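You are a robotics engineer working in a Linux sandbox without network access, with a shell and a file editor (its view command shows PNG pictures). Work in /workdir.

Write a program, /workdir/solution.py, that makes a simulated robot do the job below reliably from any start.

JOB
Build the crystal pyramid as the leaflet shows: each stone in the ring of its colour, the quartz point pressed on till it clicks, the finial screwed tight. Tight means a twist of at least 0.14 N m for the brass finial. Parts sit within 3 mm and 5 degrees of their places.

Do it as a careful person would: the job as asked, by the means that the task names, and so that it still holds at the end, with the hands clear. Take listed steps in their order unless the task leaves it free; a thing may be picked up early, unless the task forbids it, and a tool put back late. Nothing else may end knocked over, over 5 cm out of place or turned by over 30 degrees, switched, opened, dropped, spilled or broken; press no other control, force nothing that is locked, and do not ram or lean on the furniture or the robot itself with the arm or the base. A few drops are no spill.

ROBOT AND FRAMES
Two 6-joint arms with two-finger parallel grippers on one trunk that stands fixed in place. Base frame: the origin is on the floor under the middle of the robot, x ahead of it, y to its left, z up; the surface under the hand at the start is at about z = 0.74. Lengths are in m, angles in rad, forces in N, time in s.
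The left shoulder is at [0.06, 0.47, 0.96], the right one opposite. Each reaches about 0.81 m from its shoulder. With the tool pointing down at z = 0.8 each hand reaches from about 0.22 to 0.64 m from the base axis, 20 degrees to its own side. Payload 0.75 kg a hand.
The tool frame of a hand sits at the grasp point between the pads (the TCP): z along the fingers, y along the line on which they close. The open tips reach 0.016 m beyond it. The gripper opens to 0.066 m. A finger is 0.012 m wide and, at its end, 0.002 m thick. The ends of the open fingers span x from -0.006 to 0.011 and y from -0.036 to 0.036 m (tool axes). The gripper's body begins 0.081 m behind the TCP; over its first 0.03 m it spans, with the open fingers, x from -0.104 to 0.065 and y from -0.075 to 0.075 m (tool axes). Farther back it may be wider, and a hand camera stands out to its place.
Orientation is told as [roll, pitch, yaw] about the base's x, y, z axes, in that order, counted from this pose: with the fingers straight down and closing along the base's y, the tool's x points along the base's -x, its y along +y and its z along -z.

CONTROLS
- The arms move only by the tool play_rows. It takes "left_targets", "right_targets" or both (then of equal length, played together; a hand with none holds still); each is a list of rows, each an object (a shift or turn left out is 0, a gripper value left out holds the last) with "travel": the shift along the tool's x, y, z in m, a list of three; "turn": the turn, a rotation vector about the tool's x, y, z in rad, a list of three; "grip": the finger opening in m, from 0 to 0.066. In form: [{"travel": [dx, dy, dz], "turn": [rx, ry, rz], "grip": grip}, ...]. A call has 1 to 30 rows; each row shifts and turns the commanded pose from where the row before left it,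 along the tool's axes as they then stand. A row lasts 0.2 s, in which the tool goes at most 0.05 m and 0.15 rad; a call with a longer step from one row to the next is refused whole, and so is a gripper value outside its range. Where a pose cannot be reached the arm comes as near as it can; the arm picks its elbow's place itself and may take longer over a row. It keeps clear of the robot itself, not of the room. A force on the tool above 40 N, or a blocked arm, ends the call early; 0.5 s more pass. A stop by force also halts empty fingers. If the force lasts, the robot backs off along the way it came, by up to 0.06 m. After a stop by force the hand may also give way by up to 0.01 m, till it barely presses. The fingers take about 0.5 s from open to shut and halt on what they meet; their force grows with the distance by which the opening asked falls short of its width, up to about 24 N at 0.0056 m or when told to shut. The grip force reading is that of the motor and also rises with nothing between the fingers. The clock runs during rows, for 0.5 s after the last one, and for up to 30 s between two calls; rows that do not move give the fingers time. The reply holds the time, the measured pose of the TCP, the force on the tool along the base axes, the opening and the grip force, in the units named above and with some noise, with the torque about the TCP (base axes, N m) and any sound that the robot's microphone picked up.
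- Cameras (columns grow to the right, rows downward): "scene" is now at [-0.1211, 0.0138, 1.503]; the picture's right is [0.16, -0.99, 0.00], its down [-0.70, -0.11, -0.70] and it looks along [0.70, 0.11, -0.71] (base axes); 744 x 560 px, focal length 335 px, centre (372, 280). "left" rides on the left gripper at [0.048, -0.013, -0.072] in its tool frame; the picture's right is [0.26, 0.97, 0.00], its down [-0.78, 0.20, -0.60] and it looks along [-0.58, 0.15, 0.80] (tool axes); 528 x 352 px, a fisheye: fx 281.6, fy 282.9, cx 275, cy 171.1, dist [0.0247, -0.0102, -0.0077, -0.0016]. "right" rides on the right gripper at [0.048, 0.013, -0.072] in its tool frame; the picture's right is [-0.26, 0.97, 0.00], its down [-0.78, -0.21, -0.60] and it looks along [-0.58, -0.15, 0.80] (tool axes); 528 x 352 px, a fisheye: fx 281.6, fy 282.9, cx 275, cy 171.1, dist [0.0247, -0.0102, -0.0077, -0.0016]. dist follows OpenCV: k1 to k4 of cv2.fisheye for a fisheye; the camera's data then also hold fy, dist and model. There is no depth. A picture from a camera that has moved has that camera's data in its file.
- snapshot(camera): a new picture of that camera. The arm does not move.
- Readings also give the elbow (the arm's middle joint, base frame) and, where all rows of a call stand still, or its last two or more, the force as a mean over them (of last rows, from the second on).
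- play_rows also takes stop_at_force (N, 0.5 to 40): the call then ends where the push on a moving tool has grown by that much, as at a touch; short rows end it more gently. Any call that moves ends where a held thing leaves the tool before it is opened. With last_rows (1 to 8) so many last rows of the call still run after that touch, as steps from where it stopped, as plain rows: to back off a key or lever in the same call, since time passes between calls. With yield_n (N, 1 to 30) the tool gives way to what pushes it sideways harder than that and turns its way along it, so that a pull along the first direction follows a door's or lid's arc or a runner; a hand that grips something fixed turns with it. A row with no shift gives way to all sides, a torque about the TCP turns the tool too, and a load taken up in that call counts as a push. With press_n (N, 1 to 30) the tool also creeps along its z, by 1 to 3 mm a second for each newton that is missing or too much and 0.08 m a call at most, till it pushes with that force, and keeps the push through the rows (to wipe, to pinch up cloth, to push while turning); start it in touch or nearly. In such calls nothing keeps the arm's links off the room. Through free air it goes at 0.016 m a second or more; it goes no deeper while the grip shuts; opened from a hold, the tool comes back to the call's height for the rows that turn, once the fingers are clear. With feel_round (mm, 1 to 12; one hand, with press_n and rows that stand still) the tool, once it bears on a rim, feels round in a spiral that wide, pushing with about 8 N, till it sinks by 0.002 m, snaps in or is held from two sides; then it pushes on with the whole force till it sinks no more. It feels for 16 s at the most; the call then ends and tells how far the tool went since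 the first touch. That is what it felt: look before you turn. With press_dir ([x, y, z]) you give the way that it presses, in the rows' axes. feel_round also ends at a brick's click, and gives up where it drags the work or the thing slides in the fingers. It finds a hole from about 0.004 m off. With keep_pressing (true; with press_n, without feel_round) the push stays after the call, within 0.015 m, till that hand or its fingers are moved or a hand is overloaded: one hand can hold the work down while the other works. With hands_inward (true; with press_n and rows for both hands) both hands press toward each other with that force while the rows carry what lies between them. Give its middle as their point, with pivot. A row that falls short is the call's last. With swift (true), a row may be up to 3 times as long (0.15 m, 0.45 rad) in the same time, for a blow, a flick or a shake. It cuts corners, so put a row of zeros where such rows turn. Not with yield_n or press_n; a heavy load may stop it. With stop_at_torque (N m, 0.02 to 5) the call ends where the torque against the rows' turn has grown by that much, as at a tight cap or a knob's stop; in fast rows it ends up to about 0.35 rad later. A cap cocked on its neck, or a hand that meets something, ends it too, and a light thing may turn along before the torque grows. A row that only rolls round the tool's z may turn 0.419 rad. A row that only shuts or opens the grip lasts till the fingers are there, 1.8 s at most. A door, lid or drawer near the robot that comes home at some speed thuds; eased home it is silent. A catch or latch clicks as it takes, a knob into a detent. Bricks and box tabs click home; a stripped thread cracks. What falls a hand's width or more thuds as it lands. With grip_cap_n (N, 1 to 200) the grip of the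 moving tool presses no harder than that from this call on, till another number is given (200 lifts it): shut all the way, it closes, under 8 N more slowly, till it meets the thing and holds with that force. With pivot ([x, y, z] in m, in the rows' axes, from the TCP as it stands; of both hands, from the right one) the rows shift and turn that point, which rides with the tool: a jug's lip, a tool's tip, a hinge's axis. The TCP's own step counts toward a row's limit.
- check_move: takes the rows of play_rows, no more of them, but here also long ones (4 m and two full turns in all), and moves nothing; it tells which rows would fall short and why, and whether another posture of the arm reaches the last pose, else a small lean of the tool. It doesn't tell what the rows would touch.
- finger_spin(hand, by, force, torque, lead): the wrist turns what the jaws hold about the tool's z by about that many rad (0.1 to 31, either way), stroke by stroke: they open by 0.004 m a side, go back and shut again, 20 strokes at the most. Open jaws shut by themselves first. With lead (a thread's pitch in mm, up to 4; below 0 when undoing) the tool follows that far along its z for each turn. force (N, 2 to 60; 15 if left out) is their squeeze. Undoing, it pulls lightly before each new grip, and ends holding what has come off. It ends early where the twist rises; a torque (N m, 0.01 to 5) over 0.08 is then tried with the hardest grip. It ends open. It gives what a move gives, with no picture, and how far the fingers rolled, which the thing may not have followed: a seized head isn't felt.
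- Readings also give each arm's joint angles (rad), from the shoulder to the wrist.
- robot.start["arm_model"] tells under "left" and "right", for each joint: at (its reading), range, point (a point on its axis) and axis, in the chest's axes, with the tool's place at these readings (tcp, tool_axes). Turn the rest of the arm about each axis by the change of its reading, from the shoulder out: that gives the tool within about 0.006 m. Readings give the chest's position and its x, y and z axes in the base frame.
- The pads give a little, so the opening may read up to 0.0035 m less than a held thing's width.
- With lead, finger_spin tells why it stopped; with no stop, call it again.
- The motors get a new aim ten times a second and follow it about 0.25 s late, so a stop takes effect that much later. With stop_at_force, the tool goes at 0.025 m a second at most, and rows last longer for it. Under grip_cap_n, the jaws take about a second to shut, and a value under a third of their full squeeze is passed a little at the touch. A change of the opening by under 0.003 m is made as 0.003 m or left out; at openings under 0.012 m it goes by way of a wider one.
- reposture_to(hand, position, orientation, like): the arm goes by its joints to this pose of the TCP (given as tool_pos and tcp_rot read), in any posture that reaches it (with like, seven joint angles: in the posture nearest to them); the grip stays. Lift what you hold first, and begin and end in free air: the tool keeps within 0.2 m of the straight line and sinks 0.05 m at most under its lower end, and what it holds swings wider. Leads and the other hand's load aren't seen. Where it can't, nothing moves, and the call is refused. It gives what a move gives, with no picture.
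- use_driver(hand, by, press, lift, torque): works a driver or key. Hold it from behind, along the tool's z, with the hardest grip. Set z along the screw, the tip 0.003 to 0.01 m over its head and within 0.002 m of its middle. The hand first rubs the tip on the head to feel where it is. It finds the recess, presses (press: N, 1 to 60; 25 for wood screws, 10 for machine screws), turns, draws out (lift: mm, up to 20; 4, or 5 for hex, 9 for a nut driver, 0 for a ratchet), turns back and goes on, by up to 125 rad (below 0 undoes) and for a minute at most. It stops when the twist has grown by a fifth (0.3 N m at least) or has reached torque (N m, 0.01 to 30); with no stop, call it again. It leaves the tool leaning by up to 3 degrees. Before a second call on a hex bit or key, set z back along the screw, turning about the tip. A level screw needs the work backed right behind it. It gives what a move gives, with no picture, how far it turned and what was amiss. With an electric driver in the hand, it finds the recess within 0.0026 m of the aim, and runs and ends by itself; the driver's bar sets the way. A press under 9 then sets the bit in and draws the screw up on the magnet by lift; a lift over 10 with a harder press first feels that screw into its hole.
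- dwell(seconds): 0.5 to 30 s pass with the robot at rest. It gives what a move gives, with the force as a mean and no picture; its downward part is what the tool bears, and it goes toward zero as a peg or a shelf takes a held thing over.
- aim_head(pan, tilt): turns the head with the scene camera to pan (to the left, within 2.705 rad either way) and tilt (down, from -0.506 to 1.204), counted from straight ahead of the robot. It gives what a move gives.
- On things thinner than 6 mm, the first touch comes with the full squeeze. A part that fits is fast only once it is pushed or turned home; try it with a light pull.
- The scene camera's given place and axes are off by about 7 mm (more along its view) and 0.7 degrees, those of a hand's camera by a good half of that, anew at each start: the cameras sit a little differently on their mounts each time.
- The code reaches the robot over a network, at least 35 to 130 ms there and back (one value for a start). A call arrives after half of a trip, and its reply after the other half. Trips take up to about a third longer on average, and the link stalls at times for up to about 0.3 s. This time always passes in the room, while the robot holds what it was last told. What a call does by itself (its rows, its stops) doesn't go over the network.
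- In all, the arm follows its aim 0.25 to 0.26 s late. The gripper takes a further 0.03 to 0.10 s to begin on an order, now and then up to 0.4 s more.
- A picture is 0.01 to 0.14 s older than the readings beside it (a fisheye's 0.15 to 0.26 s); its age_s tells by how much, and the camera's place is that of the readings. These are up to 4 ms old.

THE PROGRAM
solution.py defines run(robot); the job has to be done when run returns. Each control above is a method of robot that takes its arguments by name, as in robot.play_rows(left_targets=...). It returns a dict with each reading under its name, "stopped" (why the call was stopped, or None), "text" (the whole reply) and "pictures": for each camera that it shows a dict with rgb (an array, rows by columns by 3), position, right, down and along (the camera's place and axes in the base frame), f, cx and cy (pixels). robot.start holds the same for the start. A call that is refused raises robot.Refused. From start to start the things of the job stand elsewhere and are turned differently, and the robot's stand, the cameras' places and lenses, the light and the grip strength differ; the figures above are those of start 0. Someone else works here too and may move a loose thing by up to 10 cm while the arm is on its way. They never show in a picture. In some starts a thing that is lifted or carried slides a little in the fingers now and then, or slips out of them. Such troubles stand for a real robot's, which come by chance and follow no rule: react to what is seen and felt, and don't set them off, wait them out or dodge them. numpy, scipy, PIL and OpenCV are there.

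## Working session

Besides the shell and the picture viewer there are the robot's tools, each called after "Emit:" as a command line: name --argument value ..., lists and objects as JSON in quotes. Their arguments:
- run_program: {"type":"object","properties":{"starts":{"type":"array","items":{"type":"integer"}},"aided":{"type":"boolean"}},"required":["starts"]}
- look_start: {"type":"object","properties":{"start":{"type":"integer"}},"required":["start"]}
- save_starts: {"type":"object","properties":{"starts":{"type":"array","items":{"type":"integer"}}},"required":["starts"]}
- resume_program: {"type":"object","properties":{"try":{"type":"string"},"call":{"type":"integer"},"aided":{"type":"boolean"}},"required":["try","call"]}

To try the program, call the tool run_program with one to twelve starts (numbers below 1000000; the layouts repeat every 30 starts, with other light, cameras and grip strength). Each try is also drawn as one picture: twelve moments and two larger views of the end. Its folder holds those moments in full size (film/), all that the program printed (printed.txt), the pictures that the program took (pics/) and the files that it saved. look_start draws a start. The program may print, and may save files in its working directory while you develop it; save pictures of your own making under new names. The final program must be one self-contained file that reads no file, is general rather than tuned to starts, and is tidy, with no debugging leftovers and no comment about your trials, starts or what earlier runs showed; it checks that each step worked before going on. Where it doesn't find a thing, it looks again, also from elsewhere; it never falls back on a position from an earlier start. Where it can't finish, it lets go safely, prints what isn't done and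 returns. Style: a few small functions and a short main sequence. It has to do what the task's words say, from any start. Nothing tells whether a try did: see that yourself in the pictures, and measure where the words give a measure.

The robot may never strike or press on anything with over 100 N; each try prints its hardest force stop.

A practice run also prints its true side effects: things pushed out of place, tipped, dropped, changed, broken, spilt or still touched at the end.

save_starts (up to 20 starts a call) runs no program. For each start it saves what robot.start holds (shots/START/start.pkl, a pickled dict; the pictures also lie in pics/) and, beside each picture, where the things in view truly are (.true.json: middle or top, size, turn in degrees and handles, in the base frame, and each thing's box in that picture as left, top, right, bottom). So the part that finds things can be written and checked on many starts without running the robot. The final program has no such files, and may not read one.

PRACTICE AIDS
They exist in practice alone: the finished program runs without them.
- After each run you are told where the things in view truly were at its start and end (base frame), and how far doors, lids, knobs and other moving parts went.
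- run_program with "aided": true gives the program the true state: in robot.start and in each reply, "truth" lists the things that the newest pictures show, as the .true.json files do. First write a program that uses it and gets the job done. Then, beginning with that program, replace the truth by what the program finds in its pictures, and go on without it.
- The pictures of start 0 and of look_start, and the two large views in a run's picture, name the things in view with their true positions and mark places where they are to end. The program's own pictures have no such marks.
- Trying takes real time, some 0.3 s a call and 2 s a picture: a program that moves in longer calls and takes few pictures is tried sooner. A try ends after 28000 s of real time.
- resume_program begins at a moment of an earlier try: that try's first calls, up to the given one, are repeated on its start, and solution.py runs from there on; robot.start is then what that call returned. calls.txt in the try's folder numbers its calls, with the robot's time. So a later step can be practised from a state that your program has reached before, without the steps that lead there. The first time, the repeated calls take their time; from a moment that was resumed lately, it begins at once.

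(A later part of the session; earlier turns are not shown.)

```bash
cd /workdir; cat src/a_poses.py src/b_shapes.py src/c_kit.py
```

```text
"""Builds the crystal pyramid.

Lengths are in metres unless a table says millimetres; poses are 4x4 matrices in the base frame.
"""
import collections
import copy
import itertools

import cv2
import numpy as np
from numpy.linalg import inv, norm
from scipy.optimize import least_squares
from scipy.spatial import KDTree
from scipy.spatial.transform import Rotation

TABLE = 0.74
MM = 0.001
DOWN = np.diag([-1.0, 1, -1, 1])


class Trouble(Exception):
    """A step did not work."""


# ---------------------------------------------------------------------------------------------- poses

def frame(place=(0, 0, 0), turn=(0, 0, 0)):
    pose = np.eye(4)
    pose[:3, :3] = cv2.Rodrigues(np.array(turn, float))[0]
    pose[:3, 3] = place
    return pose


def yawed(angle, place=(0, 0, 0)):
    return frame(place, (0, 0, angle))


def pitched(angle, place=(0, 0, 0)):
    return frame(place, (0, angle, 0))


def pointing(azimuth, tilt, place=(0, 0, 0)):
    """A tool pose whose camera faces the azimuth, with the fingers tilted from straight down towards it."""
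    return yawed(azimuth, place) @ pitched(-tilt) @ DOWN


def raised(pose, height):
    return frame((0, 0, height)) @ pose


def screw(pose):
    """The shift and the rotation vector of a pose, as six numbers."""
    return np.r_[pose[:3, 3], Rotation.from_matrix(pose[:3, :3]).as_rotvec()]


def between(start, end, step):
    """Poses along the straight way from start to end, a step or less apart."""
    change = screw(inv(start) @ end)
    count = int(max(norm(change[:3]), 0.15 * norm(change[3:])) / step) + 1
    return [start @ frame(change[:3] * k / count, change[3:] * k / count) for k in range(1, count + 1)]


def carry(pose, points):
    return points @ pose[:3, :3].T + pose[:3, 3]


def unit(vectors):
    return vectors / np.maximum(norm(vectors, axis=-1, keepdims=True), 1e-12)


def heading(vector):
    return np.arctan2(vector[1], vector[0])


def turns(count, span=2 * np.pi):
    return [yawed(span * k / count) for k in range(count)]


def ring(radius, count):
    angles = (np.arange(count) + 0.5) * 2 * np.pi / count
    return radius * np.c_[np.cos(angles), np.sin(angles), np.zeros(count)]


def fourfold(x, y, z=0.0):
    return [carry(turn, np.array([x, y, z])) for turn in turns(4)]


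# ---------------------------------------------------------------------------------------------- shapes

class Shape:
    """A rigid thing, given in millimetres: cone frusta, and edges and colours on its flat faces."""

    def __init__(self, solids=(), marks=(), spots=(), slab=None):
        self.colours = [solid[0] for solid in solids]
        self.solids = np.array([np.r_[a, b, ra, rb] for _, a, b, ra, rb in solids]).reshape(-1, 8) * MM
        self.marks = np.concatenate([np.zeros((0, 6)), *marks]) * MM
        self.rims = np.concatenate([np.zeros((0, 6)), *map(rim_edges, self.solids)])
        self.skin = np.concatenate([np.zeros((0, 3)), *map(skin_points, self.solids)])
        self.spots = [(colour, np.array(place) * MM) for colour, place in spots]
        self.blocks = [] if slab is None else [box_planes(*slab[:4], 0, slab[4]) * (1, 1, 1, MM)]
        if slab is not None:
            self.skin = np.r_[self.skin, block_points(*np.array(slab) * MM)]
        if not spots:
            self.spots = [(colour, place) for colour, solid in zip(self.colours, self.solids) for place in core_points(solid)]

    def hides(self, eye, rays, margin):
        return meets_solids(self.solids, eye, rays, margin) | meets_blocks(self.blocks, eye, rays)


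def lathe(colour, profile, at=(0, 0)):
    """Frusta through a list of (height, radius)."""
    return [(colour, (*at[:2], z0), (*at[:2], z1), r0, r1) for (z0, r0), (z1, r1) in zip(profile, profile[1:]) if z1 > z0]


def dome(height, radius, start=0.0):
    return [(height + radius * np.sin(a), radius * np.cos(a)) for a in np.arange(start, np.pi / 2 + 0.01, np.pi / 12)]


def circle(centre, radius, count=20):
    """Edge samples: rows of place and direction."""
    around = ring(1.0, count)
    return np.c_[centre + radius * around, np.cross((0, 0, 1), around)]


def polygon(corners, count=24):
    steps = np.linspace(0.04, 0.96, count)[:, None]
    return np.concatenate([np.c_[a + steps * (b - a), np.tile(unit(b - a), (count, 1))]
                           for a, b in zip(np.array(corners, float), np.roll(corners, -1, 0))])


def axes_of(solid):
    axis = unit(solid[3:6] - solid[:3])
    across = unit(np.cross(axis, (0, 1, 0) if abs(axis[2]) > 0.9 else (0, 0, 1)))
    return np.array([across, np.cross(axis, across), axis])


def rim_edges(solid):
    axes = axes_of(solid)
    rims = [(end, circle(0, radius, int(radius / 0.0003) + 1)) for end, radius in ((solid[:3], solid[6]), (solid[3:6], solid[7]))]
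    return np.concatenate([np.c_[end + rim[:, :3] @ axes, rim[:, 3:] @ axes] for end, rim in rims])


def sections(solid, spacing):
    count = int(norm(solid[3:6] - solid[:3]) / spacing) + 1
    for share in (np.arange(count) + 0.5) / count:
        yield solid[:3] + share * (solid[3:6] - solid[:3]), solid[6] + share * (solid[7] - solid[6])


def skin_points(solid):
    return np.concatenate([middle + ring(radius, 5 + int(radius / 0.0015)) @ axes_of(solid) for middle, radius in sections(solid, 0.005)])


def core_points(solid):
    return np.concatenate([middle + ring(0.7 * radius, int(radius / 0.002)) @ axes_of(solid) if radius > 0.007 else middle[None]
                           for middle, radius in sections(solid, 0.012)])


def slab_points(x0, x1, y0, y1, top, spacing=0.007):
    xs, ys = np.meshgrid(*[np.linspace(a, b, int((b - a) / spacing) + 2) for a, b in ((x0, x1), (y0, y1))])
    return np.c_[xs.ravel(), ys.ravel(), np.full(xs.size, top)]


def block_points(x0, x1, y0, y1, top):
    lid = slab_points(x0, x1, y0, y1, top)
    rim = lid[np.isin(lid[:, 0], (x0, x1)) | np.isin(lid[:, 1], (y0, y1))]
    return np.concatenate([lid] + [rim * (1, 1, share) for share in (0.1, 0.4, 0.7)])


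def meets_solids(solids, eye, rays, margin=0.0):
    """Tells which of the stretches from eye to eye + ray pass through a frustum."""
    span = solids[:, 3:6] - solids[:, :3]
    length, axis, start = norm(span, axis=1), unit(span), eye - solids[:, :3]
    slope = (solids[:, 7] - solids[:, 6]) / length
    height, rise = (start * axis).sum(1), rays @ axis.T + 1e-12
    radius = solids[:, 6] + slope * height + margin
    a = (rays * rays).sum(1)[:, None] - rise ** 2 * (1 + slope ** 2)
    b = rays @ start.T - rise * (height + slope * radius)
    c = (start * start).sum(1) - height ** 2 - radius ** 2
    ends = (-margin - height) / rise, (length + margin - height) / rise
    first, last = np.maximum(np.minimum(*ends), 0), np.minimum(np.maximum(*ends), 1)
    nearest = np.clip(-b / (a + 1e-15), first, last)
    inside = np.min([(a * t + 2 * b) * t + c for t in (first, last, nearest)], 0) < 0
    return (inside & (first < last)).any(1)


def side_edges(solid, eye):
    """The two lines along which a frustum's outline runs, seen from the eye."""
    axes, span = axes_of(solid), solid[3:6] - solid[:3]
    x, y, z = axes @ (eye - solid[:3])
    touch = (solid[6] + (solid[7] - solid[6]) / norm(span) * z) / max(np.hypot(x, y), 1e-9)
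    if abs(touch) >= 1:
        return np.zeros((0, 6))
    angles = np.arctan2(y, x) + np.array([1, -1]) * np.arccos(touch)
    out = np.c_[np.cos(angles), np.sin(angles)] @ axes[:2]
    return np.concatenate([np.c_[middle + radius * out, unit(span + (solid[7] - solid[6]) * out)]
                           for middle, radius in sections(solid, 0.002)])


def box_planes(x0, x1, y0, y1, z0, z1):
    """A box as rows of outward normal and offset, in millimetres."""
    return np.c_[np.r_[-np.eye(3), np.eye(3)], [-x0, -y0, -z0, x1, y1, z1]]


HAND_BOXES = [(-21, 21, -76, 76, -112, -81), (-32, 32, -40, 40, -260, -81), (20, 66, -30, 30, -102, -69), (-106, -20, -35, 35, -150, -100)]
HAND_CORNERS = np.array([corner for box in HAND_BOXES for corner in itertools.product(box[:2], box[2:4], box[4:])]) * MM


def hand_blocks(opening):
    """The hand as convex blocks in the tool frame; the first four are the fingers."""
    blocks = []
    for side in (1, -1):
        inner = (0, -1, -0.1, -1.3)
        wedge = [inner, (-1, 0, 0.365, 7.4), (1, 0, 0.39, 11.6), (0, 1, 0.47, 10.4), *box_planes(-25, 30, -1, 26, -81, 17)]
        knuckle = [inner, (1, 0, 0.9, 0), *box_planes(-20, 30.5, 0, 26, -81, -24)]
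        for planes in (np.array(wedge, float), np.array(knuckle, float)):
            planes[:, 3] += planes[:, 1] * opening / 2 / MM
            blocks.append(planes * (1, side, 1, 1))
    blocks += [box_planes(*box) for box in HAND_BOXES]
    return [planes * (1, 1, 1, MM) / norm(planes[:, :3], axis=1, keepdims=True) for planes in blocks]


def meets_blocks(blocks, eye, rays, margin=0.0):
    """Tells which of the stretches from eye to eye + ray pass through a convex block."""
    met = np.zeros(len(rays), bool)
    for planes in blocks:
        rate = rays @ planes[:, :3].T + 1e-12
        crossing = (planes[:, 3] + margin - planes[:, :3] @ eye) / rate
        met |= np.where(rate < 0, crossing, 0).max(1).clip(0) < np.where(rate > 0, crossing, 1).min(1).clip(None, 1)
    return met


def gaps_to_blocks(blocks, points):
    return np.min([(points @ planes[:, :3].T - planes[:, 3]).max(1) for planes in blocks], 0)


# ---------------------------------------------------------------------------------------------- the kit

STONES = ('blue', 'pink', 'purple', 'green')
POCKETS, INNER, CORNERS = fourfold(60, 0, 26), fourfold(40, 40, 26), fourfold(72, 72, 26)
CENTRE = np.array([0, 0, 26.0])
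HOLE_DEPTH, POCKET_DEPTH = 16, 8
RACK_SLOTS = [(0, 0, 6)] + [(0, 40 * k + 40, 6) for k in range(4)] + [(-44, 40 * k + 20, 6) for k in range(4)]


def post(length):
    return [(0, 6), (length, 6), (length, 3.5), (length + 8, 3.5), (length + 13, 1.5)]


def square_frame(places, bar_height, bar_radius, more=()):
    """Four eyes joined by bars."""
    eyes = [solid for place in places for solid in lathe('copper', [(0, 7.6), (12, 7.6)], place)]
    ends = [np.array([x, y, bar_height]) for x, y, _ in places]
    bars = [('copper', a + 7 * unit(b - a), b - 7 * unit(b - a), bar_radius, bar_radius) for a, b in zip(ends, np.roll(ends, 1, 0))]
    return Shape(eyes + bars + list(more), [circle(np.array([x, y, 12]), 4.9, 14) for x, y, _ in places])


def tube(colour, height, radius):
    return Shape(lathe(colour, [(0, radius), (height, radius)]), [circle(np.array([0, 0, height]), 6.6, 16)])


PLINTH = Shape(
    marks=[polygon(fourfold(92, 92, 26))] + [circle(place, 6.55, 16) for place in [CENTRE, *INNER, *CORNERS]]
    + [circle(place, radius) for place in POCKETS for radius in (11.2, 15.2)],
    spots=[('walnut', place) for x, y in ((84, 84), (84, 55), (84, -55), (84, 20), (84, -20), (32, 0)) for place in fourfold(x, y, 26)]
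    + [(colour, place + 13.2 * out) for colour, place in zip(STONES, POCKETS) for out in ring(1, 6)],
    slab=(-92, 92, -92, 92, 26))
RACK = Shape(marks=[polygon([(-62, -24, 18), (22, -24, 18), (22, 190, 18), (-62, 190, 18)])], slab=(-62, 22, -24, 190, 18))
FULL_RACK = Shape([solid for slot, top in zip(RACK_SLOTS, [66] + [106] * 4 + [56] * 4)
                   for solid in lathe('brass' if top == 66 else 'copper', [(18, 6), (top, 6)], slot)],
                  [RACK.marks / MM], slab=(-62, 22, -24, 190, 18))
SPINDLE = Shape(lathe('brass', [(0, 6), (60, 6)]))
DISC, COIL = tube('black', 10, 24.9), tube('copper', 24, 9.4)
QUARTZ = Shape(lathe('brass', [(0, 9.5), (12, 9.5)]) + lathe('white', [(12, 9), (33.4, 9), (46.3, 0.3)]))
TALL_POST, SHORT_POST = Shape(lathe('copper', post(100))), Shape(lathe('copper', post(50)))
STONE = {colour: Shape(lathe(colour, [(0, 8.6), (6, 9.8)] + dome(21.4, 9.8))) for colour in STONES}
TIE = square_frame(CORNERS, 6, 2.7)
PYRAMID = square_frame(INNER, 8, 2, [('copper', a, b, 3, 3) for a, b in zip(fourfold(34, 34, 8), fourfold(5, 5, 58))]
                       + lathe('copper', [(53, 9), (65, 9)]) + lathe('brass', [(65, 2.9), (76, 2.9)]))
FINIAL = Shape(lathe('brass', [(0, 7.9), (3, 10.8), (7, 13.1), (11, 13.8), (15, 13.7), (19, 12.5), (23, 9.8), (27.5, 0.5)]))

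PAD = frame((0.0018, 0, 0.012))
TILTS = np.radians([-45, -30, -20, -10, 0, 10, 20, 30, 40, 50, 60])


class Part:
    """A thing of the job: how it can be gripped, where on the plinth it belongs, and where it is.

    In millimetres: pinch is the point between the pads, width what they grip, seat the place on the plinth,
    and depth the way from where the part meets its mate to its seat. It looks the same after 1 / order of a turn.
    """

    def __init__(self, name, shape, pinch=(0, 0, 0), width=0, seat=(0, 0, 0), depth=0, order=24, tilts=TILTS):
        self.name, self.shape, self.order = name, shape, order
        self.pinch, self.width, self.seat, self.depth = np.array(pinch) * MM, width * MM, frame(np.array(seat) * MM), depth * MM
        self.grips = [pointing(azimuth, tilt, self.pinch) @ inv(PAD) for azimuth in ((0, np.pi) if pinch[1] else (0,)) for tilt in tilts]
        self.stances = turns(1) if order > 4 else turns(48) if shape.blocks else turns(24, np.pi / 2)
        self.pose, self.fitted, self.shunned = None, False, []

    @property
    def skin(self):
        return carry(self.pose, self.shape.skin)


def kit():
    """The parts in the leaflet's order."""
    foot, sunk = 26 - HOLE_DEPTH, np.array([0, 0, HOLE_DEPTH])
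    return [Part('spindle', SPINDLE, (0, 0, 30), 12, CENTRE - sunk, HOLE_DEPTH),
            Part('disc', DISC, (0, 0, 7.5), 50, CENTRE, foot + 34),
            Part('coil', COIL, (0, 0, 13), 18.8, (0, 0, 36), foot + 24),
            Part('quartz point', QUARTZ, (0, 0, 18), 16.5, (0, 0, 60), foot),
            *(Part('tall post', TALL_POST, (0, 0, 36), 12, hole - sunk, HOLE_DEPTH) for hole in INNER),
            *(Part(colour + ' stone', STONE[colour], (0, 0, 18), 19.6, pocket - (0, 0, POCKET_DEPTH), POCKET_DEPTH)
              for colour, pocket in zip(STONES, POCKETS)),
            *(Part('short post', SHORT_POST, (0, 0, 32), 12, hole - sunk, HOLE_DEPTH) for hole in CORNERS),
            Part('tie frame', TIE, (0, 72, 7.5), 5.4, (0, 0, foot + 50), 13, order=4),
            Part('pyramid frame', PYRAMID, (0, 0, 61), 18, (0, 0, foot + 100), 13, order=4),
            Part('finial', FINIAL, (0, 0, 14), 27.6, (0, 0, foot + 165), 11, tilts=[0])]
```

```bash
cd /workdir; cat src/d_vision.py src/e_survey.py
```

```text
# ---------------------------------------------------------------------------------------------- pictures

# Colour classes against the mat: mean and spread of log(red / blue), log(red * blue / green ** 2) and log(brightness).
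PALETTE = [
    ('mat', 0.00, 0.00, -0.03, 0.04, 0.025, 0.14), ('mat', 0.05, 0.00, -0.45, 0.07, 0.035, 0.25),
    ('wood', 0.34, -0.03, 0.15, 0.05, 0.03, 0.10), ('wood', 0.49, -0.03, -0.15, 0.09, 0.035, 0.18),
    ('walnut', 0.44, 0.15, -0.52, 0.10, 0.04, 0.14), ('walnut', 0.40, 0.12, -1.10, 0.15, 0.06, 0.35),
    ('black', 0.00, 0.10, -1.40, 0.16, 0.08, 0.45), ('white', -0.04, 0.12, 0.05, 0.05, 0.03, 0.25),
    ('copper', 0.50, 0.12, -0.10, 0.16, 0.05, 0.20), ('copper', 0.76, 0.16, -0.41, 0.11, 0.04, 0.20),
    ('copper', 1.00, 0.11, -0.62, 0.16, 0.06, 0.25),
    ('brass', 0.64, -0.29, 0.00, 0.18, 0.10, 0.22), ('brass', 1.12, -0.53, -0.42, 0.18, 0.08, 0.22),
    ('blue', -0.88, 0.39, -1.08, 0.18, 0.06, 0.32), ('blue', -0.59, 0.48, -0.62, 0.16, 0.07, 0.18),
    ('pink', 0.25, 0.56, -0.10, 0.07, 0.09, 0.28), ('purple', -0.22, 0.98, -0.60, 0.09, 0.14, 0.30),
    ('green', -0.13, -0.58, -0.40, 0.10, 0.12, 0.15), ('green', -0.27, -0.88, -0.92, 0.09, 0.12, 0.28),
]
# From afar, thin copper and the wound disc blend into other browns.
BLENDS = {'copper': ('copper', 'walnut'), 'black': ('black', 'copper', 'walnut')}
CLASSES = list(dict.fromkeys(row[0] for row in PALETTE))


def sample(image, pixels):
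    flat = pixels.reshape(-1, 2).astype('f4')
    padded = np.resize(flat, (len(flat) // 512 + 1, 512, 2))
    values = cv2.remap(image, padded, None, cv2.INTER_LINEAR, borderMode=cv2.BORDER_REPLICATE)
    return values.reshape(-1, *image.shape[2:])[:len(flat)].reshape(*pixels.shape[:-1], *image.shape[2:])


class Picture:
    """A picture with its lens and its camera's pose; a hand's picture also knows where the fingers are."""

    def __init__(self, data, pose, mount=None, opening=0.0):
        self.rgb, self.pose, self.mount = data['rgb'], pose, mount
        self.focal = np.array([data['f'], data.get('fy', data['f'])])
        self.centre = np.array([data['cx'], data['cy']])
        self.fisheye = np.r_[np.array(data['dist'])[::-1], 1] if mount is not None else None
        self.circle = 1.02 * data['f'] if mount is not None else np.inf
        self.fingers = hand_blocks(opening)[:4] if mount is not None else []
        self.light = cv2.GaussianBlur((self.rgb.astype('f4') / 128) ** 2.2, (0, 0), 0.7)
        self.likeness = None

    def project(self, points):
        local = carry(inv(self.pose), points)
        if self.fisheye is None:
            return self.centre + self.focal * local[..., :2] / np.maximum(local[..., 2:], 0.01)
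        angle = np.minimum(np.arctan2(norm(local[..., :2], axis=-1), local[..., 2]), 1.35)[..., None]
        return self.centre + self.focal * unit(local[..., :2]) * angle * np.polyval(self.fisheye, angle ** 2)

    def shows(self, points, others=(), margin=0.001):
        """Tells which points lie in the picture, clear of the fingers and of other things."""
        pixels, eye = self.project(points), self.pose[:3, 3]
        seen = (pixels > 4).all(1) & (pixels < np.array(self.rgb.shape[1::-1]) - 5).all(1) & (norm(pixels - self.centre, axis=1) < self.circle)
        if self.fingers:
            to_tool = self.mount @ inv(self.pose)
            seen[seen] = ~meets_blocks(self.fingers, self.mount[:3, 3], (points[seen] - eye) @ to_tool[:3, :3].T, margin)
        rays = points - eye - 0.002 * unit(points - eye)
        for thing in others:
            seen[seen] = ~thing.shape.hides(carry(inv(thing.pose), eye), rays[seen] @ thing.pose[:3, :3], margin)
        return seen

    def clear_pixels(self):
        """The pixels that lie inside the lens's circle and clear of the fingers, as ones."""
        height, width = self.rgb.shape[:2]
        if self.fisheye is None:
            return np.ones((height, width), 'f4')
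        spots = (np.mgrid[1.5:width:4, 1.5:height:4].T.reshape(-1, 2) - self.centre) / self.focal
        angles = np.linspace(0, 1.35, 50)
        angle = np.interp(norm(spots, axis=1), angles * np.polyval(self.fisheye, angles ** 2), angles)[:, None]
        clear = self.shows(carry(self.pose, 0.2 * np.c_[unit(spots) * np.sin(angle), np.cos(angle)]), margin=0.002)
        return cv2.resize(clear.reshape(-1, len(np.arange(1.5, width, 4))).astype('f4'), (width, height))

    def like(self, names):
        return self.likeness[..., [CLASSES.index(name) for name in names]].sum(2, dtype='f4') / 255

    def classify(self, mat):
        """Works out, for each pixel, how likely each colour class is."""
        logs = np.log((cv2.GaussianBlur(self.rgb.astype('f4'), (0, 0), 0.6) + 6) / (mat + 6)).astype('f4')
        traits = logs @ np.array([[1, 1, 0.5], [0, -2, 0.5], [-1, 1, 0]], 'f4')
        odds = np.zeros((*logs.shape[:2], len(CLASSES)), 'f4')
        for name, *numbers in PALETTE:
            mean, spread = np.array(numbers, 'f4').reshape(2, 3)
            odds[..., CLASSES.index(name)] += (1 + (((traits - mean) / spread) ** 2).sum(2) / 8) ** -5.5 / spread.prod() ** 0.5
        self.likeness = (255 * odds / (odds.sum(2, keepdims=True) + 1e-3)).astype('u1')


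def mat_colour(pictures):
    """The colour of the cutting mat, the least red of the large surfaces in front of the robot."""
    points = slab_points(0.33, 0.55, -0.3, 0.4, TABLE)
    colours = np.concatenate([sample(picture.rgb, picture.project(points[picture.shows(points)])) for picture in pictures]) + 6.0
    colours = colours[colours[:, 1] > 0.6 * np.median(colours[:, 1])]
    redness = np.log(colours[:, 0] / colours[:, 1])
    return np.median(colours[np.abs(redness - np.percentile(redness, 15)) < 0.035], 0) - 6


def outline(picture, shape, pose, others):
    """The visible edge samples of a thing: places, pixels, picture normals, and whether they bound its silhouette."""
    eye = carry(inv(pose), picture.pose[:3, 3])
    edges = np.concatenate([shape.rims, *(side_edges(solid, eye) for solid in shape.solids)])
    step = unit(np.cross(edges[:, :3] - eye, edges[:, 3:]))
    hit = [meets_solids(shape.solids, eye, 3 * (edges[:, :3] + sign * 1e-4 * step - eye)) for sign in (1, -1)]
    edges[hit[0], 3:] *= -1
    marks = shape.marks[~meets_solids(shape.solids, eye, 0.99 * (shape.marks[:, :3] - eye))]
    edges = np.r_[edges[hit[0] != hit[1]], marks]
    bounds = np.arange(len(edges)) < len(edges) - len(marks)
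    points = carry(pose, edges[:, :3])
    seen = picture.shows(points, others)
    points, pixels = points[seen], picture.project(points[seen])
    along = unit(picture.project(points + 1e-4 * unit(edges[seen, 3:]) @ pose[:3, :3].T) - pixels)
    return points, pixels, np.c_[-along[:, 1], along[:, 0]], bounds[seen]


def find_edges(picture, pixels, normals, radius, favour=1.0):
    """Looks along each normal for the best step in colour; gives its distance in pixels and its contrast."""
    steps = np.arange(-radius - 1, radius + 1.01, 0.5)
    line = sample(picture.light, pixels[:, None] + normals[:, None] * steps[:, None])
    slope = norm(line[:, 2:] - line[:, :-2], axis=2)
    contrast = slope / (norm(line[:, 1:-1], axis=2) + 0.15)
    steps, rows = steps[1:-1], np.arange(len(pixels))
    peak = np.pad((slope[:, 1:-1] >= slope[:, 2:]) & (slope[:, 1:-1] >= slope[:, :-2]), ((0, 0), (1, 1)))
    merit = peak * np.minimum(contrast, 0.3) * favour * np.exp(-0.5 * (steps / radius) ** 2)
    best = merit.argmax(1).clip(1, len(steps) - 2)
    a, b, c = (slope[rows, best + k] for k in (-1, 0, 1))
    return steps[best] + 0.25 * (a - c) / np.minimum(a - 2 * b + c, -1e-9), (peak * contrast)[rows, best]


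def colour_steps(picture, shape, pixels, normals, bounds, radius):
    """Along each normal, how much each place looks like the step from the thing's colours to others."""
    own = picture.like(set(shape.colours))
    steps = np.arange(-radius - 2.5, radius + 2.51, 0.5)
    line = sample(own, pixels[:, None] + normals[:, None] * steps[:, None])
    return np.where(bounds[:, None], 0.2 + line[:, :-8] * (1 - line[:, 8:]), 1)


def fit(pictures, shape, pose, spread, others=(), radii=(6, 4, 3, 2, 2), about=np.eye(4)):
    """Lays a thing's edges on those in the pictures, letting it shift and turn by some spread about a frame of its own.

    Gives the pose, the share of its edges that were found, and the information matrix of the pictures.
    """
    back = about[:3, :3].T
    scaled = np.block([[back, back @ np.cross(about[:3, 3], np.eye(3))], [0 * back, back]]) / np.array(spread)[:, None]
    prior, stiffness = pose, scaled.T @ scaled
    for radius in radii:
        slopes, misses, contrasts = [], [], []
        for picture in pictures:
            points, pixels, normals, bounds = outline(picture, shape, pose, others)
            favour = colour_steps(picture, shape, pixels, normals, bounds, radius) if shape.colours else 1.0
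            miss, contrast = find_edges(picture, pixels, normals, radius, favour)
            shift = np.stack([((picture.project(points + 1e-6 * axis) - pixels) * normals).sum(1) / 1e-6 for axis in pose[:3, :3].T], 1)
            slopes.append(np.c_[shift, np.cross(carry(inv(pose), points), shift)])
            misses.append(miss)
            contrasts.append(contrast)
        slopes, misses, clear = np.concatenate(slopes), np.concatenate(misses), np.concatenate(contrasts) > 0.06
        change, rough = np.zeros(6), 0.00015 * norm(slopes[:, :3], axis=1)
        noise = np.hypot(0.25 * radius, rough)
        for scale in (4, 2, 1, 1, 1):
            weights = clear / (1 + ((misses - slopes @ change) / (scale * noise)) ** 2) ** 2 / (2 * noise) ** 2
            information = slopes.T @ (slopes * weights[:, None])
            change = np.linalg.solve(information + stiffness, slopes.T @ (weights * misses) - stiffness @ screw(inv(prior) @ pose))
        pose = pose @ frame(change[:3], change[3:])
    found = clear & (np.abs(misses - slopes @ change) < np.hypot(0.9, 3 * rough))
    return pose, found.sum() / (len(found) + 8), information


def colour_match(pictures, shape, pose, others=()):
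    """How much the pictures show a thing's own colours where it should be."""
    total, count = 0.0, 0.5
    for picture, colour in itertools.product(pictures, {colour for colour, _ in shape.spots}):
        points = carry(pose, np.array([place for own, place in shape.spots if own == colour]))
        likeness = sample(picture.like(BLENDS.get(colour, (colour,))), picture.project(points[picture.shows(points, others)]))
        total, count = total + likeness.sum(), count + len(likeness)
    return total / count


class Survey:
    """The colours that several pictures show over a patch of the table, layer by layer."""
    CELL = 0.002

    def __init__(self, pictures, low, high, known=()):
        counts = np.ceil((np.array(high) - low) / self.CELL / 4).astype(int)
        self.grid = low + self.CELL * np.indices(4 * counts).transpose(1, 2, 0)
        self.coarse = self.grid[::4, ::4] + 1.5 * self.CELL
        self.views, self.layers = [(picture, self.cover(picture, known)) for picture in pictures], {}

    @staticmethod
    def cover(picture, known):
        """The pixels of a picture that neither the fingers nor a known thing hide."""
        free = picture.clear_pixels()
        if len(known):
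            sizes = 0.005 * picture.focal[0] / norm(known - picture.pose[:3, 3], axis=1)
            for (u, v), size in zip(picture.project(known).round().astype(int).tolist(), np.ceil(sizes).astype(int).tolist()):
                cv2.circle(free, (u, v), size, 0, -1)
        return free

    def layer(self, level, names):
        """At one height, the mean likeness to some colour classes, and where anything was seen."""
        if (level, names) not in self.layers:
            points = np.dstack([self.coarse, np.full(self.coarse.shape[:2], TABLE + 0.005 * level)])
            total = np.zeros(self.grid.shape, 'f4')
            for picture, free in self.views:
                where = np.dstack([picture.project(points), 1 / norm(points - picture.pose[:3, 3], axis=2)]).astype('f4')
                u, v, nearness = cv2.split(cv2.resize(where, None, fx=4, fy=4))
                total += cv2.remap(np.dstack([picture.like(names) * free, free]), u, v, cv2.INTER_LINEAR) * nearness[..., None]
            self.layers[level, names] = total / (total[..., 1:] + 1)
        return self.layers[level, names]

    def gather(self, probes, doubt):
        """For each cell, the mean likeness at probes (classes, place) set about it; unseen ones count against it by the doubt."""
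        sums = np.zeros(self.grid.shape, 'f4')
        for names, place in probes:
            shifts = [round(x / self.CELL) for x in place[:2]]
            target = tuple(slice(max(-k, 0), max(n - max(k, 0), 0)) for k, n in zip(shifts, sums.shape))
            source = tuple(slice(max(k, 0), max(n + min(k, 0), 0)) for k, n in zip(shifts, sums.shape))
            sums[target] += self.layer(round(place[2] / 0.005), names)[source]
        return sums[..., 0] / (sums[..., 1] + doubt * (len(probes) - sums[..., 1]))

    def search(self, shape, stances, count=1):
        """The likeliest places of a thing that rests in one of the stances, as pairs of score and pose."""
        best, choice = np.zeros(self.grid.shape[:2], 'f4'), np.zeros(self.grid.shape[:2], int)
        for number, stance in enumerate(stances):
            own = self.gather([(BLENDS.get(colour, (colour,)), carry(stance, place)) for colour, place in shape.spots], 0.8)
            around = self.gather([(('mat', 'wood'), place) for place in halo(carry(stance, shape.skin))], 0.3)
            score = cv2.GaussianBlur(own * (0.1 + around), (0, 0), 1)
            choice[score > best] = number
            best = np.maximum(best, score)
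        for _ in range(count):
            cell = np.unravel_index(best.argmax(), best.shape)
            yield best[cell], frame((*self.grid[cell], TABLE)) @ stances[choice[cell]]
            best[norm(self.grid - self.grid[cell], axis=2) < 0.025] = 0


def halo(points):
    """Places on the table just clear of the footprint of some points."""
    (x0, y0), (x1, y1) = points[:, :2].min(0) - 0.012, points[:, :2].max(0) + 0.012
    places = slab_points(x0, x1, y0, y1, 0)
    gaps = KDTree(points[:, :2]).query(places[:, :2])[0]
    places = places[(gaps > 0.006) & (gaps < 0.014)]
    return places[np.random.RandomState(0).permutation(len(places))[:28]]
```

```bash
cd /workdir; cat src/f_arm.py src/g_calib.py src/h_bench.py
```

```text
# ---------------------------------------------------------------------------------------------- the arms

ELBOW_OFFSET, UPPER_ARM, FOREARM, HAND = 0.0595, 0.3001, 0.3001, 0.1998
JOINT_LOW, JOINT_HIGH = np.array([-2.5, -1.7, 0.3, -2.9, 0.2, -3.0]), np.array([2.5, 1.2, 3.0, 2.9, 2.15, 3.0])
JOINT_PLAY = np.array([0.0014, 0.007, 0.0035, 0.0014, 0.002, 0.0014])
OPEN = 0.066
MOUNTS = {1: frame((0.0483, -0.0128, -0.0724), (-0.544, -0.4186, 1.2642)),
          -1: frame((0.0483, 0.0128, -0.0724), (-0.4487, -0.5822, 1.759))}
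# Three straight edges of a finger, in millimetres, y counted from its pad.
FINGER_EDGES = np.array([[(-1.12, -0.14, 16.85), (-21.76, 5.61, -40.06)], [(4.76, -0.15, 16.8), (-1.12, -0.14, 16.85)],
                         [(17.63, 21.29, -27.52), (7.69, -0.2, 22.19)]])


def shoulder(side):
    return np.array([0.06, 0.47 * side, 0.96])


def forward(joints, side):
    return (yawed(-side * joints[0], shoulder(side)) @ pitched(joints[1]) @ pitched(joints[2], (ELBOW_OFFSET, 0, UPPER_ARM))
            @ yawed(-side * joints[3], (0, 0, FOREARM)) @ pitched(joints[4]) @ yawed(-side * joints[5]) @ frame((0, 0, HAND)))


def inverse(pose, side):
    """The elbow-up joint angles for a tool pose; out of reach, the elbow comes out straight."""
    wrist = pose[:3, 3] - HAND * pose[:3, 2] - shoulder(side)
    upper, crook = np.hypot(ELBOW_OFFSET, UPPER_ARM), np.arctan2(ELBOW_OFFSET, UPPER_ARM)
    bend = np.arccos(np.clip((wrist @ wrist - upper ** 2 - FOREARM ** 2) / (2 * upper * FOREARM), -1, 1))
    lift = np.arctan2(norm(wrist[:2]), wrist[2]) - np.arctan2(FOREARM * np.sin(bend), upper + FOREARM * np.cos(bend))
    hand = (yawed(heading(wrist)) @ pitched(lift + bend))[:3, :3].T @ pose[:3, :3]
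    return np.array([-side * heading(wrist), lift - crook, bend + crook, -side * heading(hand[:, 2]),
                     np.arccos(np.clip(hand[2, 2], -1, 1)), -side * np.arctan2(hand[2, 1], -hand[2, 0])])


class Arm:
    """One arm: its readings, its calibration and its basic moves."""

    def __init__(self, robot, name):
        self.robot, self.name, self.side = robot, name, 1 if name == 'left' else -1
        self.offsets, self.base, self.tool, self.mount, self.mat = np.zeros(6), np.eye(4), np.eye(4), MOUNTS[self.side], None
        self.load, self.hold = None, None
        self.note(robot.start)
        self.sent, self.taut, self.adrift = self.joints, np.zeros(6), True

    def note(self, reply):
        read = frame(reply[self.name + '_tool_pos'], Rotation.from_euler('xyz', reply[self.name + '_tcp_rot']).as_rotvec())
        self.joints, self.opening, self.reply = inverse(read @ DOWN, self.side), reply[self.name + '_width'], reply
        if self.load:
            self.load.pose = self.pose @ self.hold

    @property
    def pose(self):
        return self.pose_at(self.joints)

    def pose_at(self, joints):
        return self.base @ forward(joints + self.offsets, self.side) @ self.tool

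    def joints_for(self, pose):
        return inverse(inv(self.base) @ pose @ inv(self.tool), self.side) - self.offsets

    def slack(self, pose):
        """How far the joints would be from their ends at a pose; below zero it is out of reach."""
        joints = self.joints_for(pose)
        return min((joints - JOINT_LOW).min(), (JOINT_HIGH - joints).min(), joints[2] + self.offsets[2] - JOINT_LOW[2])

    def bearing(self, place):
        return heading(place[:2] - shoulder(self.side)[:2])

    def play(self, path, grip=None, **options):
        """Sends the arm through a list of joint angles, a row each. Gives the reason if it was stopped."""
        rows, poses = [], [forward(joints, self.side) for joints in [self.sent, *path]]
        for before, after in zip(poses, poses[1:]):
            step = screw(inv(before) @ after)
            count = int(max(norm(step[:3]) / 0.048, norm(step[3:]) / 0.145)) + 1
            for k in range(count):
                travel = frame(turn=-step[3:] * k / count)[:3, :3] @ step[:3] / count
                rows.append({'travel': travel.tolist(), 'turn': (step[3:] / count).tolist()})
        if grip is not None:
            rows[0]['grip'] = float(np.clip(grip, 0, OPEN))
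        for first in range(0, len(rows), 30):
            self.note(self.robot.play_rows(**{self.name + '_targets': rows[first:first + 30]}, **options))
            stopped = self.reply['stopped'] or next((key for key in self.reply if 'out of reach' in key), None)
            if stopped:
                self.sent, self.adrift = self.joints, True
                return stopped
        self.sent, self.adrift = path[-1], self.adrift or 'press_n' in options

    def steer(self, path, **options):
        """Follows a list of tool poses from where the arm is, taking up each joint's play where it turns back."""
        goals, commands, last, command = [self.joints_for(pose) for pose in path], [], self.joints, self.sent
        for goal in goals:
            taut = np.clip(self.taut + (goal - last) / 0.002, -1, 1)
            command = command + goal - last + (taut - self.taut) * JOINT_PLAY
            commands.append(command)
            self.taut, last = taut, goal
        return self.play(commands, **options)

    def glide(self, goal, step=0.02, **options):
        """Goes in a straight line, slowing down towards the end."""
        path = between(self.pose, goal, step)
        stopped = self.steer(path[:-1] + between(([self.pose] + path)[-2], goal, max(step / 3, 0.003)), **options)
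        if stopped:
            raise Trouble(stopped)

    def settle(self, goal, tolerance=0.001):
        """Corrects the pose till the pads are within the tolerance sideways, and twice that in height."""
        for _ in range(5):
            miss = (self.pose @ PAD - goal @ PAD)[:3, 3]
            if norm(miss * (1, 1, 0.5)) < tolerance and norm(screw(inv(goal) @ self.pose)[3:]) < 0.02:
                return
            self.glide(goal, 0.004)

    def grip(self, opening):
        self.play([self.sent], opening)

    def arc(self, start, end):
        """Joint angles on the way between two sets of them, with no sag under the straight line."""
        first, last = forward(start, self.side), forward(end, self.side)
        count = int(max(norm(last[:3, 3] - first[:3, 3]) / 0.028, np.abs(end - start).max() / 0.09)) + 2
        for share in (1 - np.cos(np.pi * np.arange(1, count + 1) / count)) / 2:
            pose = forward(start + share * (end - start), self.side)
            lifted = inverse(raised(pose, max(first[2, 3] + share * (last[2, 3] - first[2, 3]) - pose[2, 3], 0)), self.side)
            yield lifted if lifted[2] > JOINT_LOW[2] else start + share * (end - start)

    def sweep(self, goal, grip=None):
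        """Moves by the joints to a pose in free air."""
        if self.slack(goal) < -0.03:
            raise Trouble('a pose is out of reach')
        end = self.joints_for(goal)
        if self.adrift:
            self.reposture(self.joints)
        self.taut = np.clip(self.taut + (end - self.sent) / 0.01, -1, 1)
        stopped = self.play(list(self.arc(self.sent, end)), grip)
        if stopped:
            raise Trouble(stopped)

    def within_reach(self, pose):
        """The pose, drawn in towards the shoulder as far as need be."""
        inward = frame(0.01 * unit(shoulder(self.side) - pose[:3, 3]) * (1, 1, 0))
        for _ in range(20):
            pose = pose if self.joints_for(pose)[2] + self.offsets[2] > JOINT_LOW[2] + 0.1 else inward @ pose
        return pose

    def reposture(self, joints):
        """Goes to some joint angles as an absolute aim, after which the commanded pose is known again."""
        pose = forward(joints, self.side)
        self.note(self.robot.reposture_to(hand=self.name, position=pose[:3, 3].tolist(), like=np.insert(joints, 2, 0).tolist(),
                                          orientation=Rotation.from_matrix((pose @ DOWN)[:3, :3]).as_euler('xyz').tolist()))
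        self.sent, self.adrift = joints, False

    def rest_pose(self):
        place = np.array([0.28, 0.47 * self.side, 1.05])
        return pointing(self.bearing(place), 0, place)

    def picture(self):
        picture = Picture(self.robot.snapshot(camera=self.name)['pictures'][self.name], self.pose @ self.mount, self.mount, self.opening)
        picture.joints = self.joints
        if self.mat is not None:
            picture.classify(self.mat)
        return picture


# ---------------------------------------------------------------------------------------------- calibration

def find_mount(arm, pictures):
    """The camera's true place on the hand, from the outline of the open fingers."""
    steps = np.linspace(0.08, 0.92, 16)[:, None]
    edges = [np.c_[(a + steps * (b - a) + (0, OPEN / 2 / MM, 0)) * (1, side, 1), np.tile(unit(b - a) * (side, 1, side), (16, 1))]
             for a, b in FINGER_EDGES for side in (1, -1)]
    fingers, blend = Shape(marks=edges), copy.copy(pictures[0])
    blend.pose, blend.fingers, blend.light = MOUNTS[arm.side], [], np.mean([picture.light for picture in pictures], 0)
    points, _, normals, _ = outline(blend, fingers, np.eye(4), ())
    shifts = np.stack(np.meshgrid(*[np.arange(-0.016, 0.0161, 0.0016)] * 3), -1).reshape(-1, 3)
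    pixels, bright = blend.project(points + shifts[:, None]), np.log(blend.light.mean(2) + 0.05)
    scores = (sample(bright, pixels + 4 * normals) - sample(bright, pixels - 4 * normals)).mean(1)
    pose, quality, _ = fit([blend], fingers, frame(shifts[scores.argmax()]), [0.005] * 3 + [0.0045] * 3, radii=(5, 3, 2, 2, 2))
    if quality < 0.5:
        raise Trouble('the fingers do not show in the hand camera')
    return inv(pose) @ MOUNTS[arm.side]


def views_of(arm, target, heights):
    """Tool poses at some heights whose camera shows the target clear of the fingers, the easiest first."""
    poses, sight = [], arm.mount[:3, :3] @ unit(np.array([0, -0.28, 1]))
    for swing, tilt, lean, height in itertools.product((-1.1, -0.6, 0, 0.6, 1.1), (0, 0.25, 0.5, 0.75), (-0.25, 0, 0.25), heights):
        pose = pointing(arm.bearing(target) + swing, tilt) @ frame(turn=(lean, 0, 0))
        eye, ray = carry(pose, arm.mount[:3, 3]), pose[:3, :3] @ sight
        pose[:3, 3] = target - eye + ray * (height + eye[2] - target[2]) / ray[2]
        if arm.slack(pose) > 0.1 and pose[0, 3] > 0.26:
            poses.append((abs(swing) + abs(tilt - 0.25) + 2 * abs(lean) + 0.2 / arm.slack(pose), pose))
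    return [pose for _, pose in sorted(poses, key=lambda pair: pair[0])]


def most_unlike(arm, poses, count):
    """Some of the poses, as unlike each other in their joint angles as can be."""
    joints, chosen = np.array([arm.joints_for(pose) * (1, 1, 1, 1, 1, 0.5) for pose in poses]), [0][:len(poses)]
    while len(chosen) < min(count, len(poses)):
        chosen.append(int(norm(joints[:, None] - joints[chosen], axis=2).min(1).argmax()))
    return [poses[k] for k in sorted(chosen, key=lambda k: joints[k, 5])]


def find_plinth(picture, guess, others=(), reach=0.09):
    """The plinth's pose as one hand picture shows it, with the share of its edges found and their information."""
    survey = Survey([picture], guess[:2, 3] - 0.13 - reach, guess[:2, 3] + 0.13 + reach)
    _, pose = next(survey.search(PLINTH, [yawed(heading(guess[:, 0]) + turn) for turn in np.arange(-0.24, 0.25, 0.06)]))
    return fit([picture], PLINTH, pose, [0.03] * 3 + [0.1] * 3, others, radii=(10, 8, 6, 4, 3, 2, 2))


def solve_offsets(arms, sightings, plinths):
    """Sets each arm's joint offsets, base and tool so that they explain all sightings, and gives the plinth poses.

    A sighting is (arm, joint angles, number of the plinth pose, plinth in the camera, information matrix).
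    """
    whiteners = [inv(np.linalg.cholesky(inv(information) + np.diag([0.0003] * 3 + [0.0018] * 3) ** 2)) for *_, information in sightings]
    own_spreads = [0.04] * 6 + [0.0015, 0.0015, 0.001] + [0.001, 0.001, 0.002, 0.003, 0.003]
    spreads = np.r_[own_spreads, own_spreads, np.tile([0.02, 0.02, 0.05], len(plinths))]
    centre = np.concatenate([np.zeros(28)] + [np.r_[pose[:2, 3], heading(pose[:, 0])] for pose in plinths])

    def adopt(numbers):
        for arm, own in zip(arms, numbers[:28].reshape(2, 14)):
            arm.offsets, arm.base, arm.tool = own[:6], frame(own[6:9]), frame(own[9:12], (*own[12:], 0))
        return [yawed(yaw, (x, y, TABLE)) for x, y, yaw in numbers[28:].reshape(-1, 3)]

    def misses(numbers):
        placed = adopt(numbers)
        errors = [screw(inv(arm.pose_at(joints) @ arm.mount @ seen) @ placed[k]) for arm, joints, k, seen, _ in sightings]
        return np.concatenate([w @ e for w, e in zip(whiteners, errors)] + [(numbers - centre) / spreads])

    rough = least_squares(misses, centre, x_scale=spreads, max_nfev=3).x
    return adopt(least_squares(misses, rough, x_scale=spreads, loss='soft_l1', f_scale=2, max_nfev=5).x)


# ---------------------------------------------------------------------------------------------- the bench

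LOW, HIGH = np.array([0.15, -0.6]), np.array([0.82, 0.68])
DECK = np.concatenate([block_points(0.1, 0.155, -0.6, 0.6, 0.15)[::3] + (0, 0, TABLE)]
                      + [ring(0.075, 24) + (0.06, 0.47 * side, z) for side in (1, -1) for z in np.arange(0.9, 1.05, 0.02)])


class Bench:
    """What is known of the table and of the things on it."""

    def __init__(self, robot):
        self.robot, self.arms = robot, [Arm(robot, 'left'), Arm(robot, 'right')]
        self.plinth, self.rack, self.parts = Part('plinth', PLINTH, (0, 81.6, 24), 20.8, order=4), Part('rack', RACK, order=1), kit()
        self.clutter, self.mat, self.head_error = DECK, None, np.eye(4)
        self.sightings, self.plinth_poses = [], []

    def things(self, *but):
        return [thing for thing in (self.plinth, self.rack, *self.parts) if thing.pose is not None and thing not in but]

    def obstacles(self, *but):
        return [self.clutter] + [thing.skin for thing in self.things(*but)]

    def known(self, *but):
        return np.concatenate([np.zeros((0, 3))] + self.obstacles(*but)[1:])

    def set_plinth(self, pose):
        self.plinth.pose = upright(pose)
        for part in self.parts:
            if part.fitted:
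                part.pose = self.plinth.pose @ part.seat

    def head_picture(self):
        data = self.robot.snapshot(camera='scene')['pictures']['scene']
        axes = Rotation.from_matrix(np.array([data['right'], data['down'], data['along']]).T)
        picture = Picture(data, self.head_error @ frame(data['position'], axes.as_rotvec()))
        picture.classify(mat_colour([picture]))
        return picture

    def map_table(self, pictures):
        """Finds the mat, and takes whatever hides the wood beside or behind it as a heap to keep clear of."""
        survey = Survey(pictures, LOW, HIGH, self.known())
        mat, wood, places = survey.layer(0, ('mat',)), survey.layer(0, ('wood',)), survey.grid
        middle = (np.abs(places - (0.44, 0.05)) < (0.1, 0.33))[..., ::-1]
        (x0, x1), (y0, y1) = (longest_run((mat * middle[..., k:k + 1]).sum(1 - k) @ (1, -0.6)) * survey.CELL + LOW[k] for k in (0, 1))
        self.mat = np.array([(x0, y0), (x1, y0), (x1, y1), (x0, y1)])
        outside = (places[..., 0] > x0 + 0.05) & ((places < (x0, y0)) | (places > (x1, y1))).any(2)
        hidden = cv2.morphologyEx((outside & (wood @ (1, -0.2) < 0)).astype('u1'), cv2.MORPH_OPEN, np.ones((5, 5)))
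        depth = cv2.distanceTransform(cv2.morphologyEx(hidden, cv2.MORPH_CLOSE, np.ones((15, 15))), cv2.DIST_L2, 3) * survey.CELL
        heap = np.dstack([places, TABLE + np.minimum(3 * depth, 0.2)])[::4, ::4]
        self.clutter = np.r_[DECK, heap[(depth[::4, ::4] > 0) & (depth[::4, ::4] < 0.1)]]

    def find(self, part, pictures, low=LOW, high=HIGH, stances=None, shape=None):
        """Searches a patch of the table for a thing. Gives the weight of the evidence and the pose."""
        shape, others, found = shape or part.shape, self.things(part), []
        for score, rough in Survey(pictures, low, high, self.known(part)).search(shape, stances or part.stances, 4):
            if not found or score > 0.7 * found[0][2]:
                pose, quality, _ = fit(pictures, shape, rough, spread_of(part, rough), others, (8, 6, 4, 3, 2, 2))
                found.append((quality * colour_match(pictures, shape, pose, others) * min(score / 0.4, 1), pose, score))
        return max(found, key=lambda entry: entry[0])[:2]

    def spot(self, part, picture):
        """Brings a resting part's pose up to date from a close picture, or forgets it if the part is not about."""
        others, place = self.things(part), part.pose[:2, 3]
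        pose, quality, _ = fit([picture], part.shape, part.pose, spread_of(part, part.pose), others, (12, 8, 6, 4, 3, 2, 2))
        evidence = quality * colour_match([picture], part.shape, pose, others)
        if evidence < 0.45:
            nearby = self.find(part, [picture], place - 0.15, place + 0.15)
            evidence, pose = max((evidence, pose), nearby, key=lambda pair: pair[0])
        part.pose = pose if evidence > 0.3 else None
        if part.pose is None:
            raise Trouble(f'the {part.name} is not where it was')

    def spot_plinth(self, picture):
        """The plinth's pose as a close picture shows it, which takes up what is left of the arm's error there."""
        others, spread = self.things(self.plinth), [0.003, 0.003, 0.001, 0.004, 0.004, 0.02]
        pose, quality, _ = fit([picture], PLINTH, self.plinth.pose, spread, others, (10, 6, 4, 3, 2, 2))
        if quality < 0.55:
            raise Trouble('the plinth is not where it was')
        self.set_plinth(pose)
        return pose


def longest_run(values):
    """The first and last index of the stretch with the greatest sum."""
    sums = np.cumsum(values)
    last = (sums - np.minimum.accumulate(sums)).argmax()
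    return np.array([sums[:last + 1].argmin(), last])


def upright(pose):
    return yawed(heading(pose[:, 0]), (*pose[:2, 3], TABLE))


def spread_of(part, pose):
    """How far a resting part may be from a pose, along and about its own axes."""
    if pose[2, 2] < 0.7:
        return [0.001, 0.01, 0.01, 0.2, 0.01, 0.001]
    lean = 0.05 if part.width == 0.012 else 0.002
    return [0.01, 0.01, 0.001, lean, lean, 0.001 if part.order > 4 else 0.1]


class Floor:
    """How far each place on the table is from some obstacles and from a line a little outside the mat."""
    CELL = 0.003

    def __init__(self, mat, clouds):
        self.free = np.zeros(((HIGH - LOW) / self.CELL).astype(int), 'u1')
        corners = np.array(self.cells(mat))[::-1].T.astype('i4')
        cv2.polylines(cv2.fillConvexPoly(self.free, corners, 1), [corners], True, 1, int(0.04 / self.CELL))
        self.free[self.cells(np.concatenate(clouds))] = 0
        self.gaps = cv2.distanceTransform(self.free, cv2.DIST_L2, 3) * self.CELL

    def cells(self, points):
        cells = np.clip(np.round((points[..., :2] - LOW) / self.CELL).astype(int), 0, np.array(self.free.shape) - 1)
        return cells[..., 0], cells[..., 1]

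    def room(self, places, points):
        """For each place, the least gap of some points set about it."""
        return self.gaps[self.cells(places[:, None, :2] + points[:, :2])].min(1)
```

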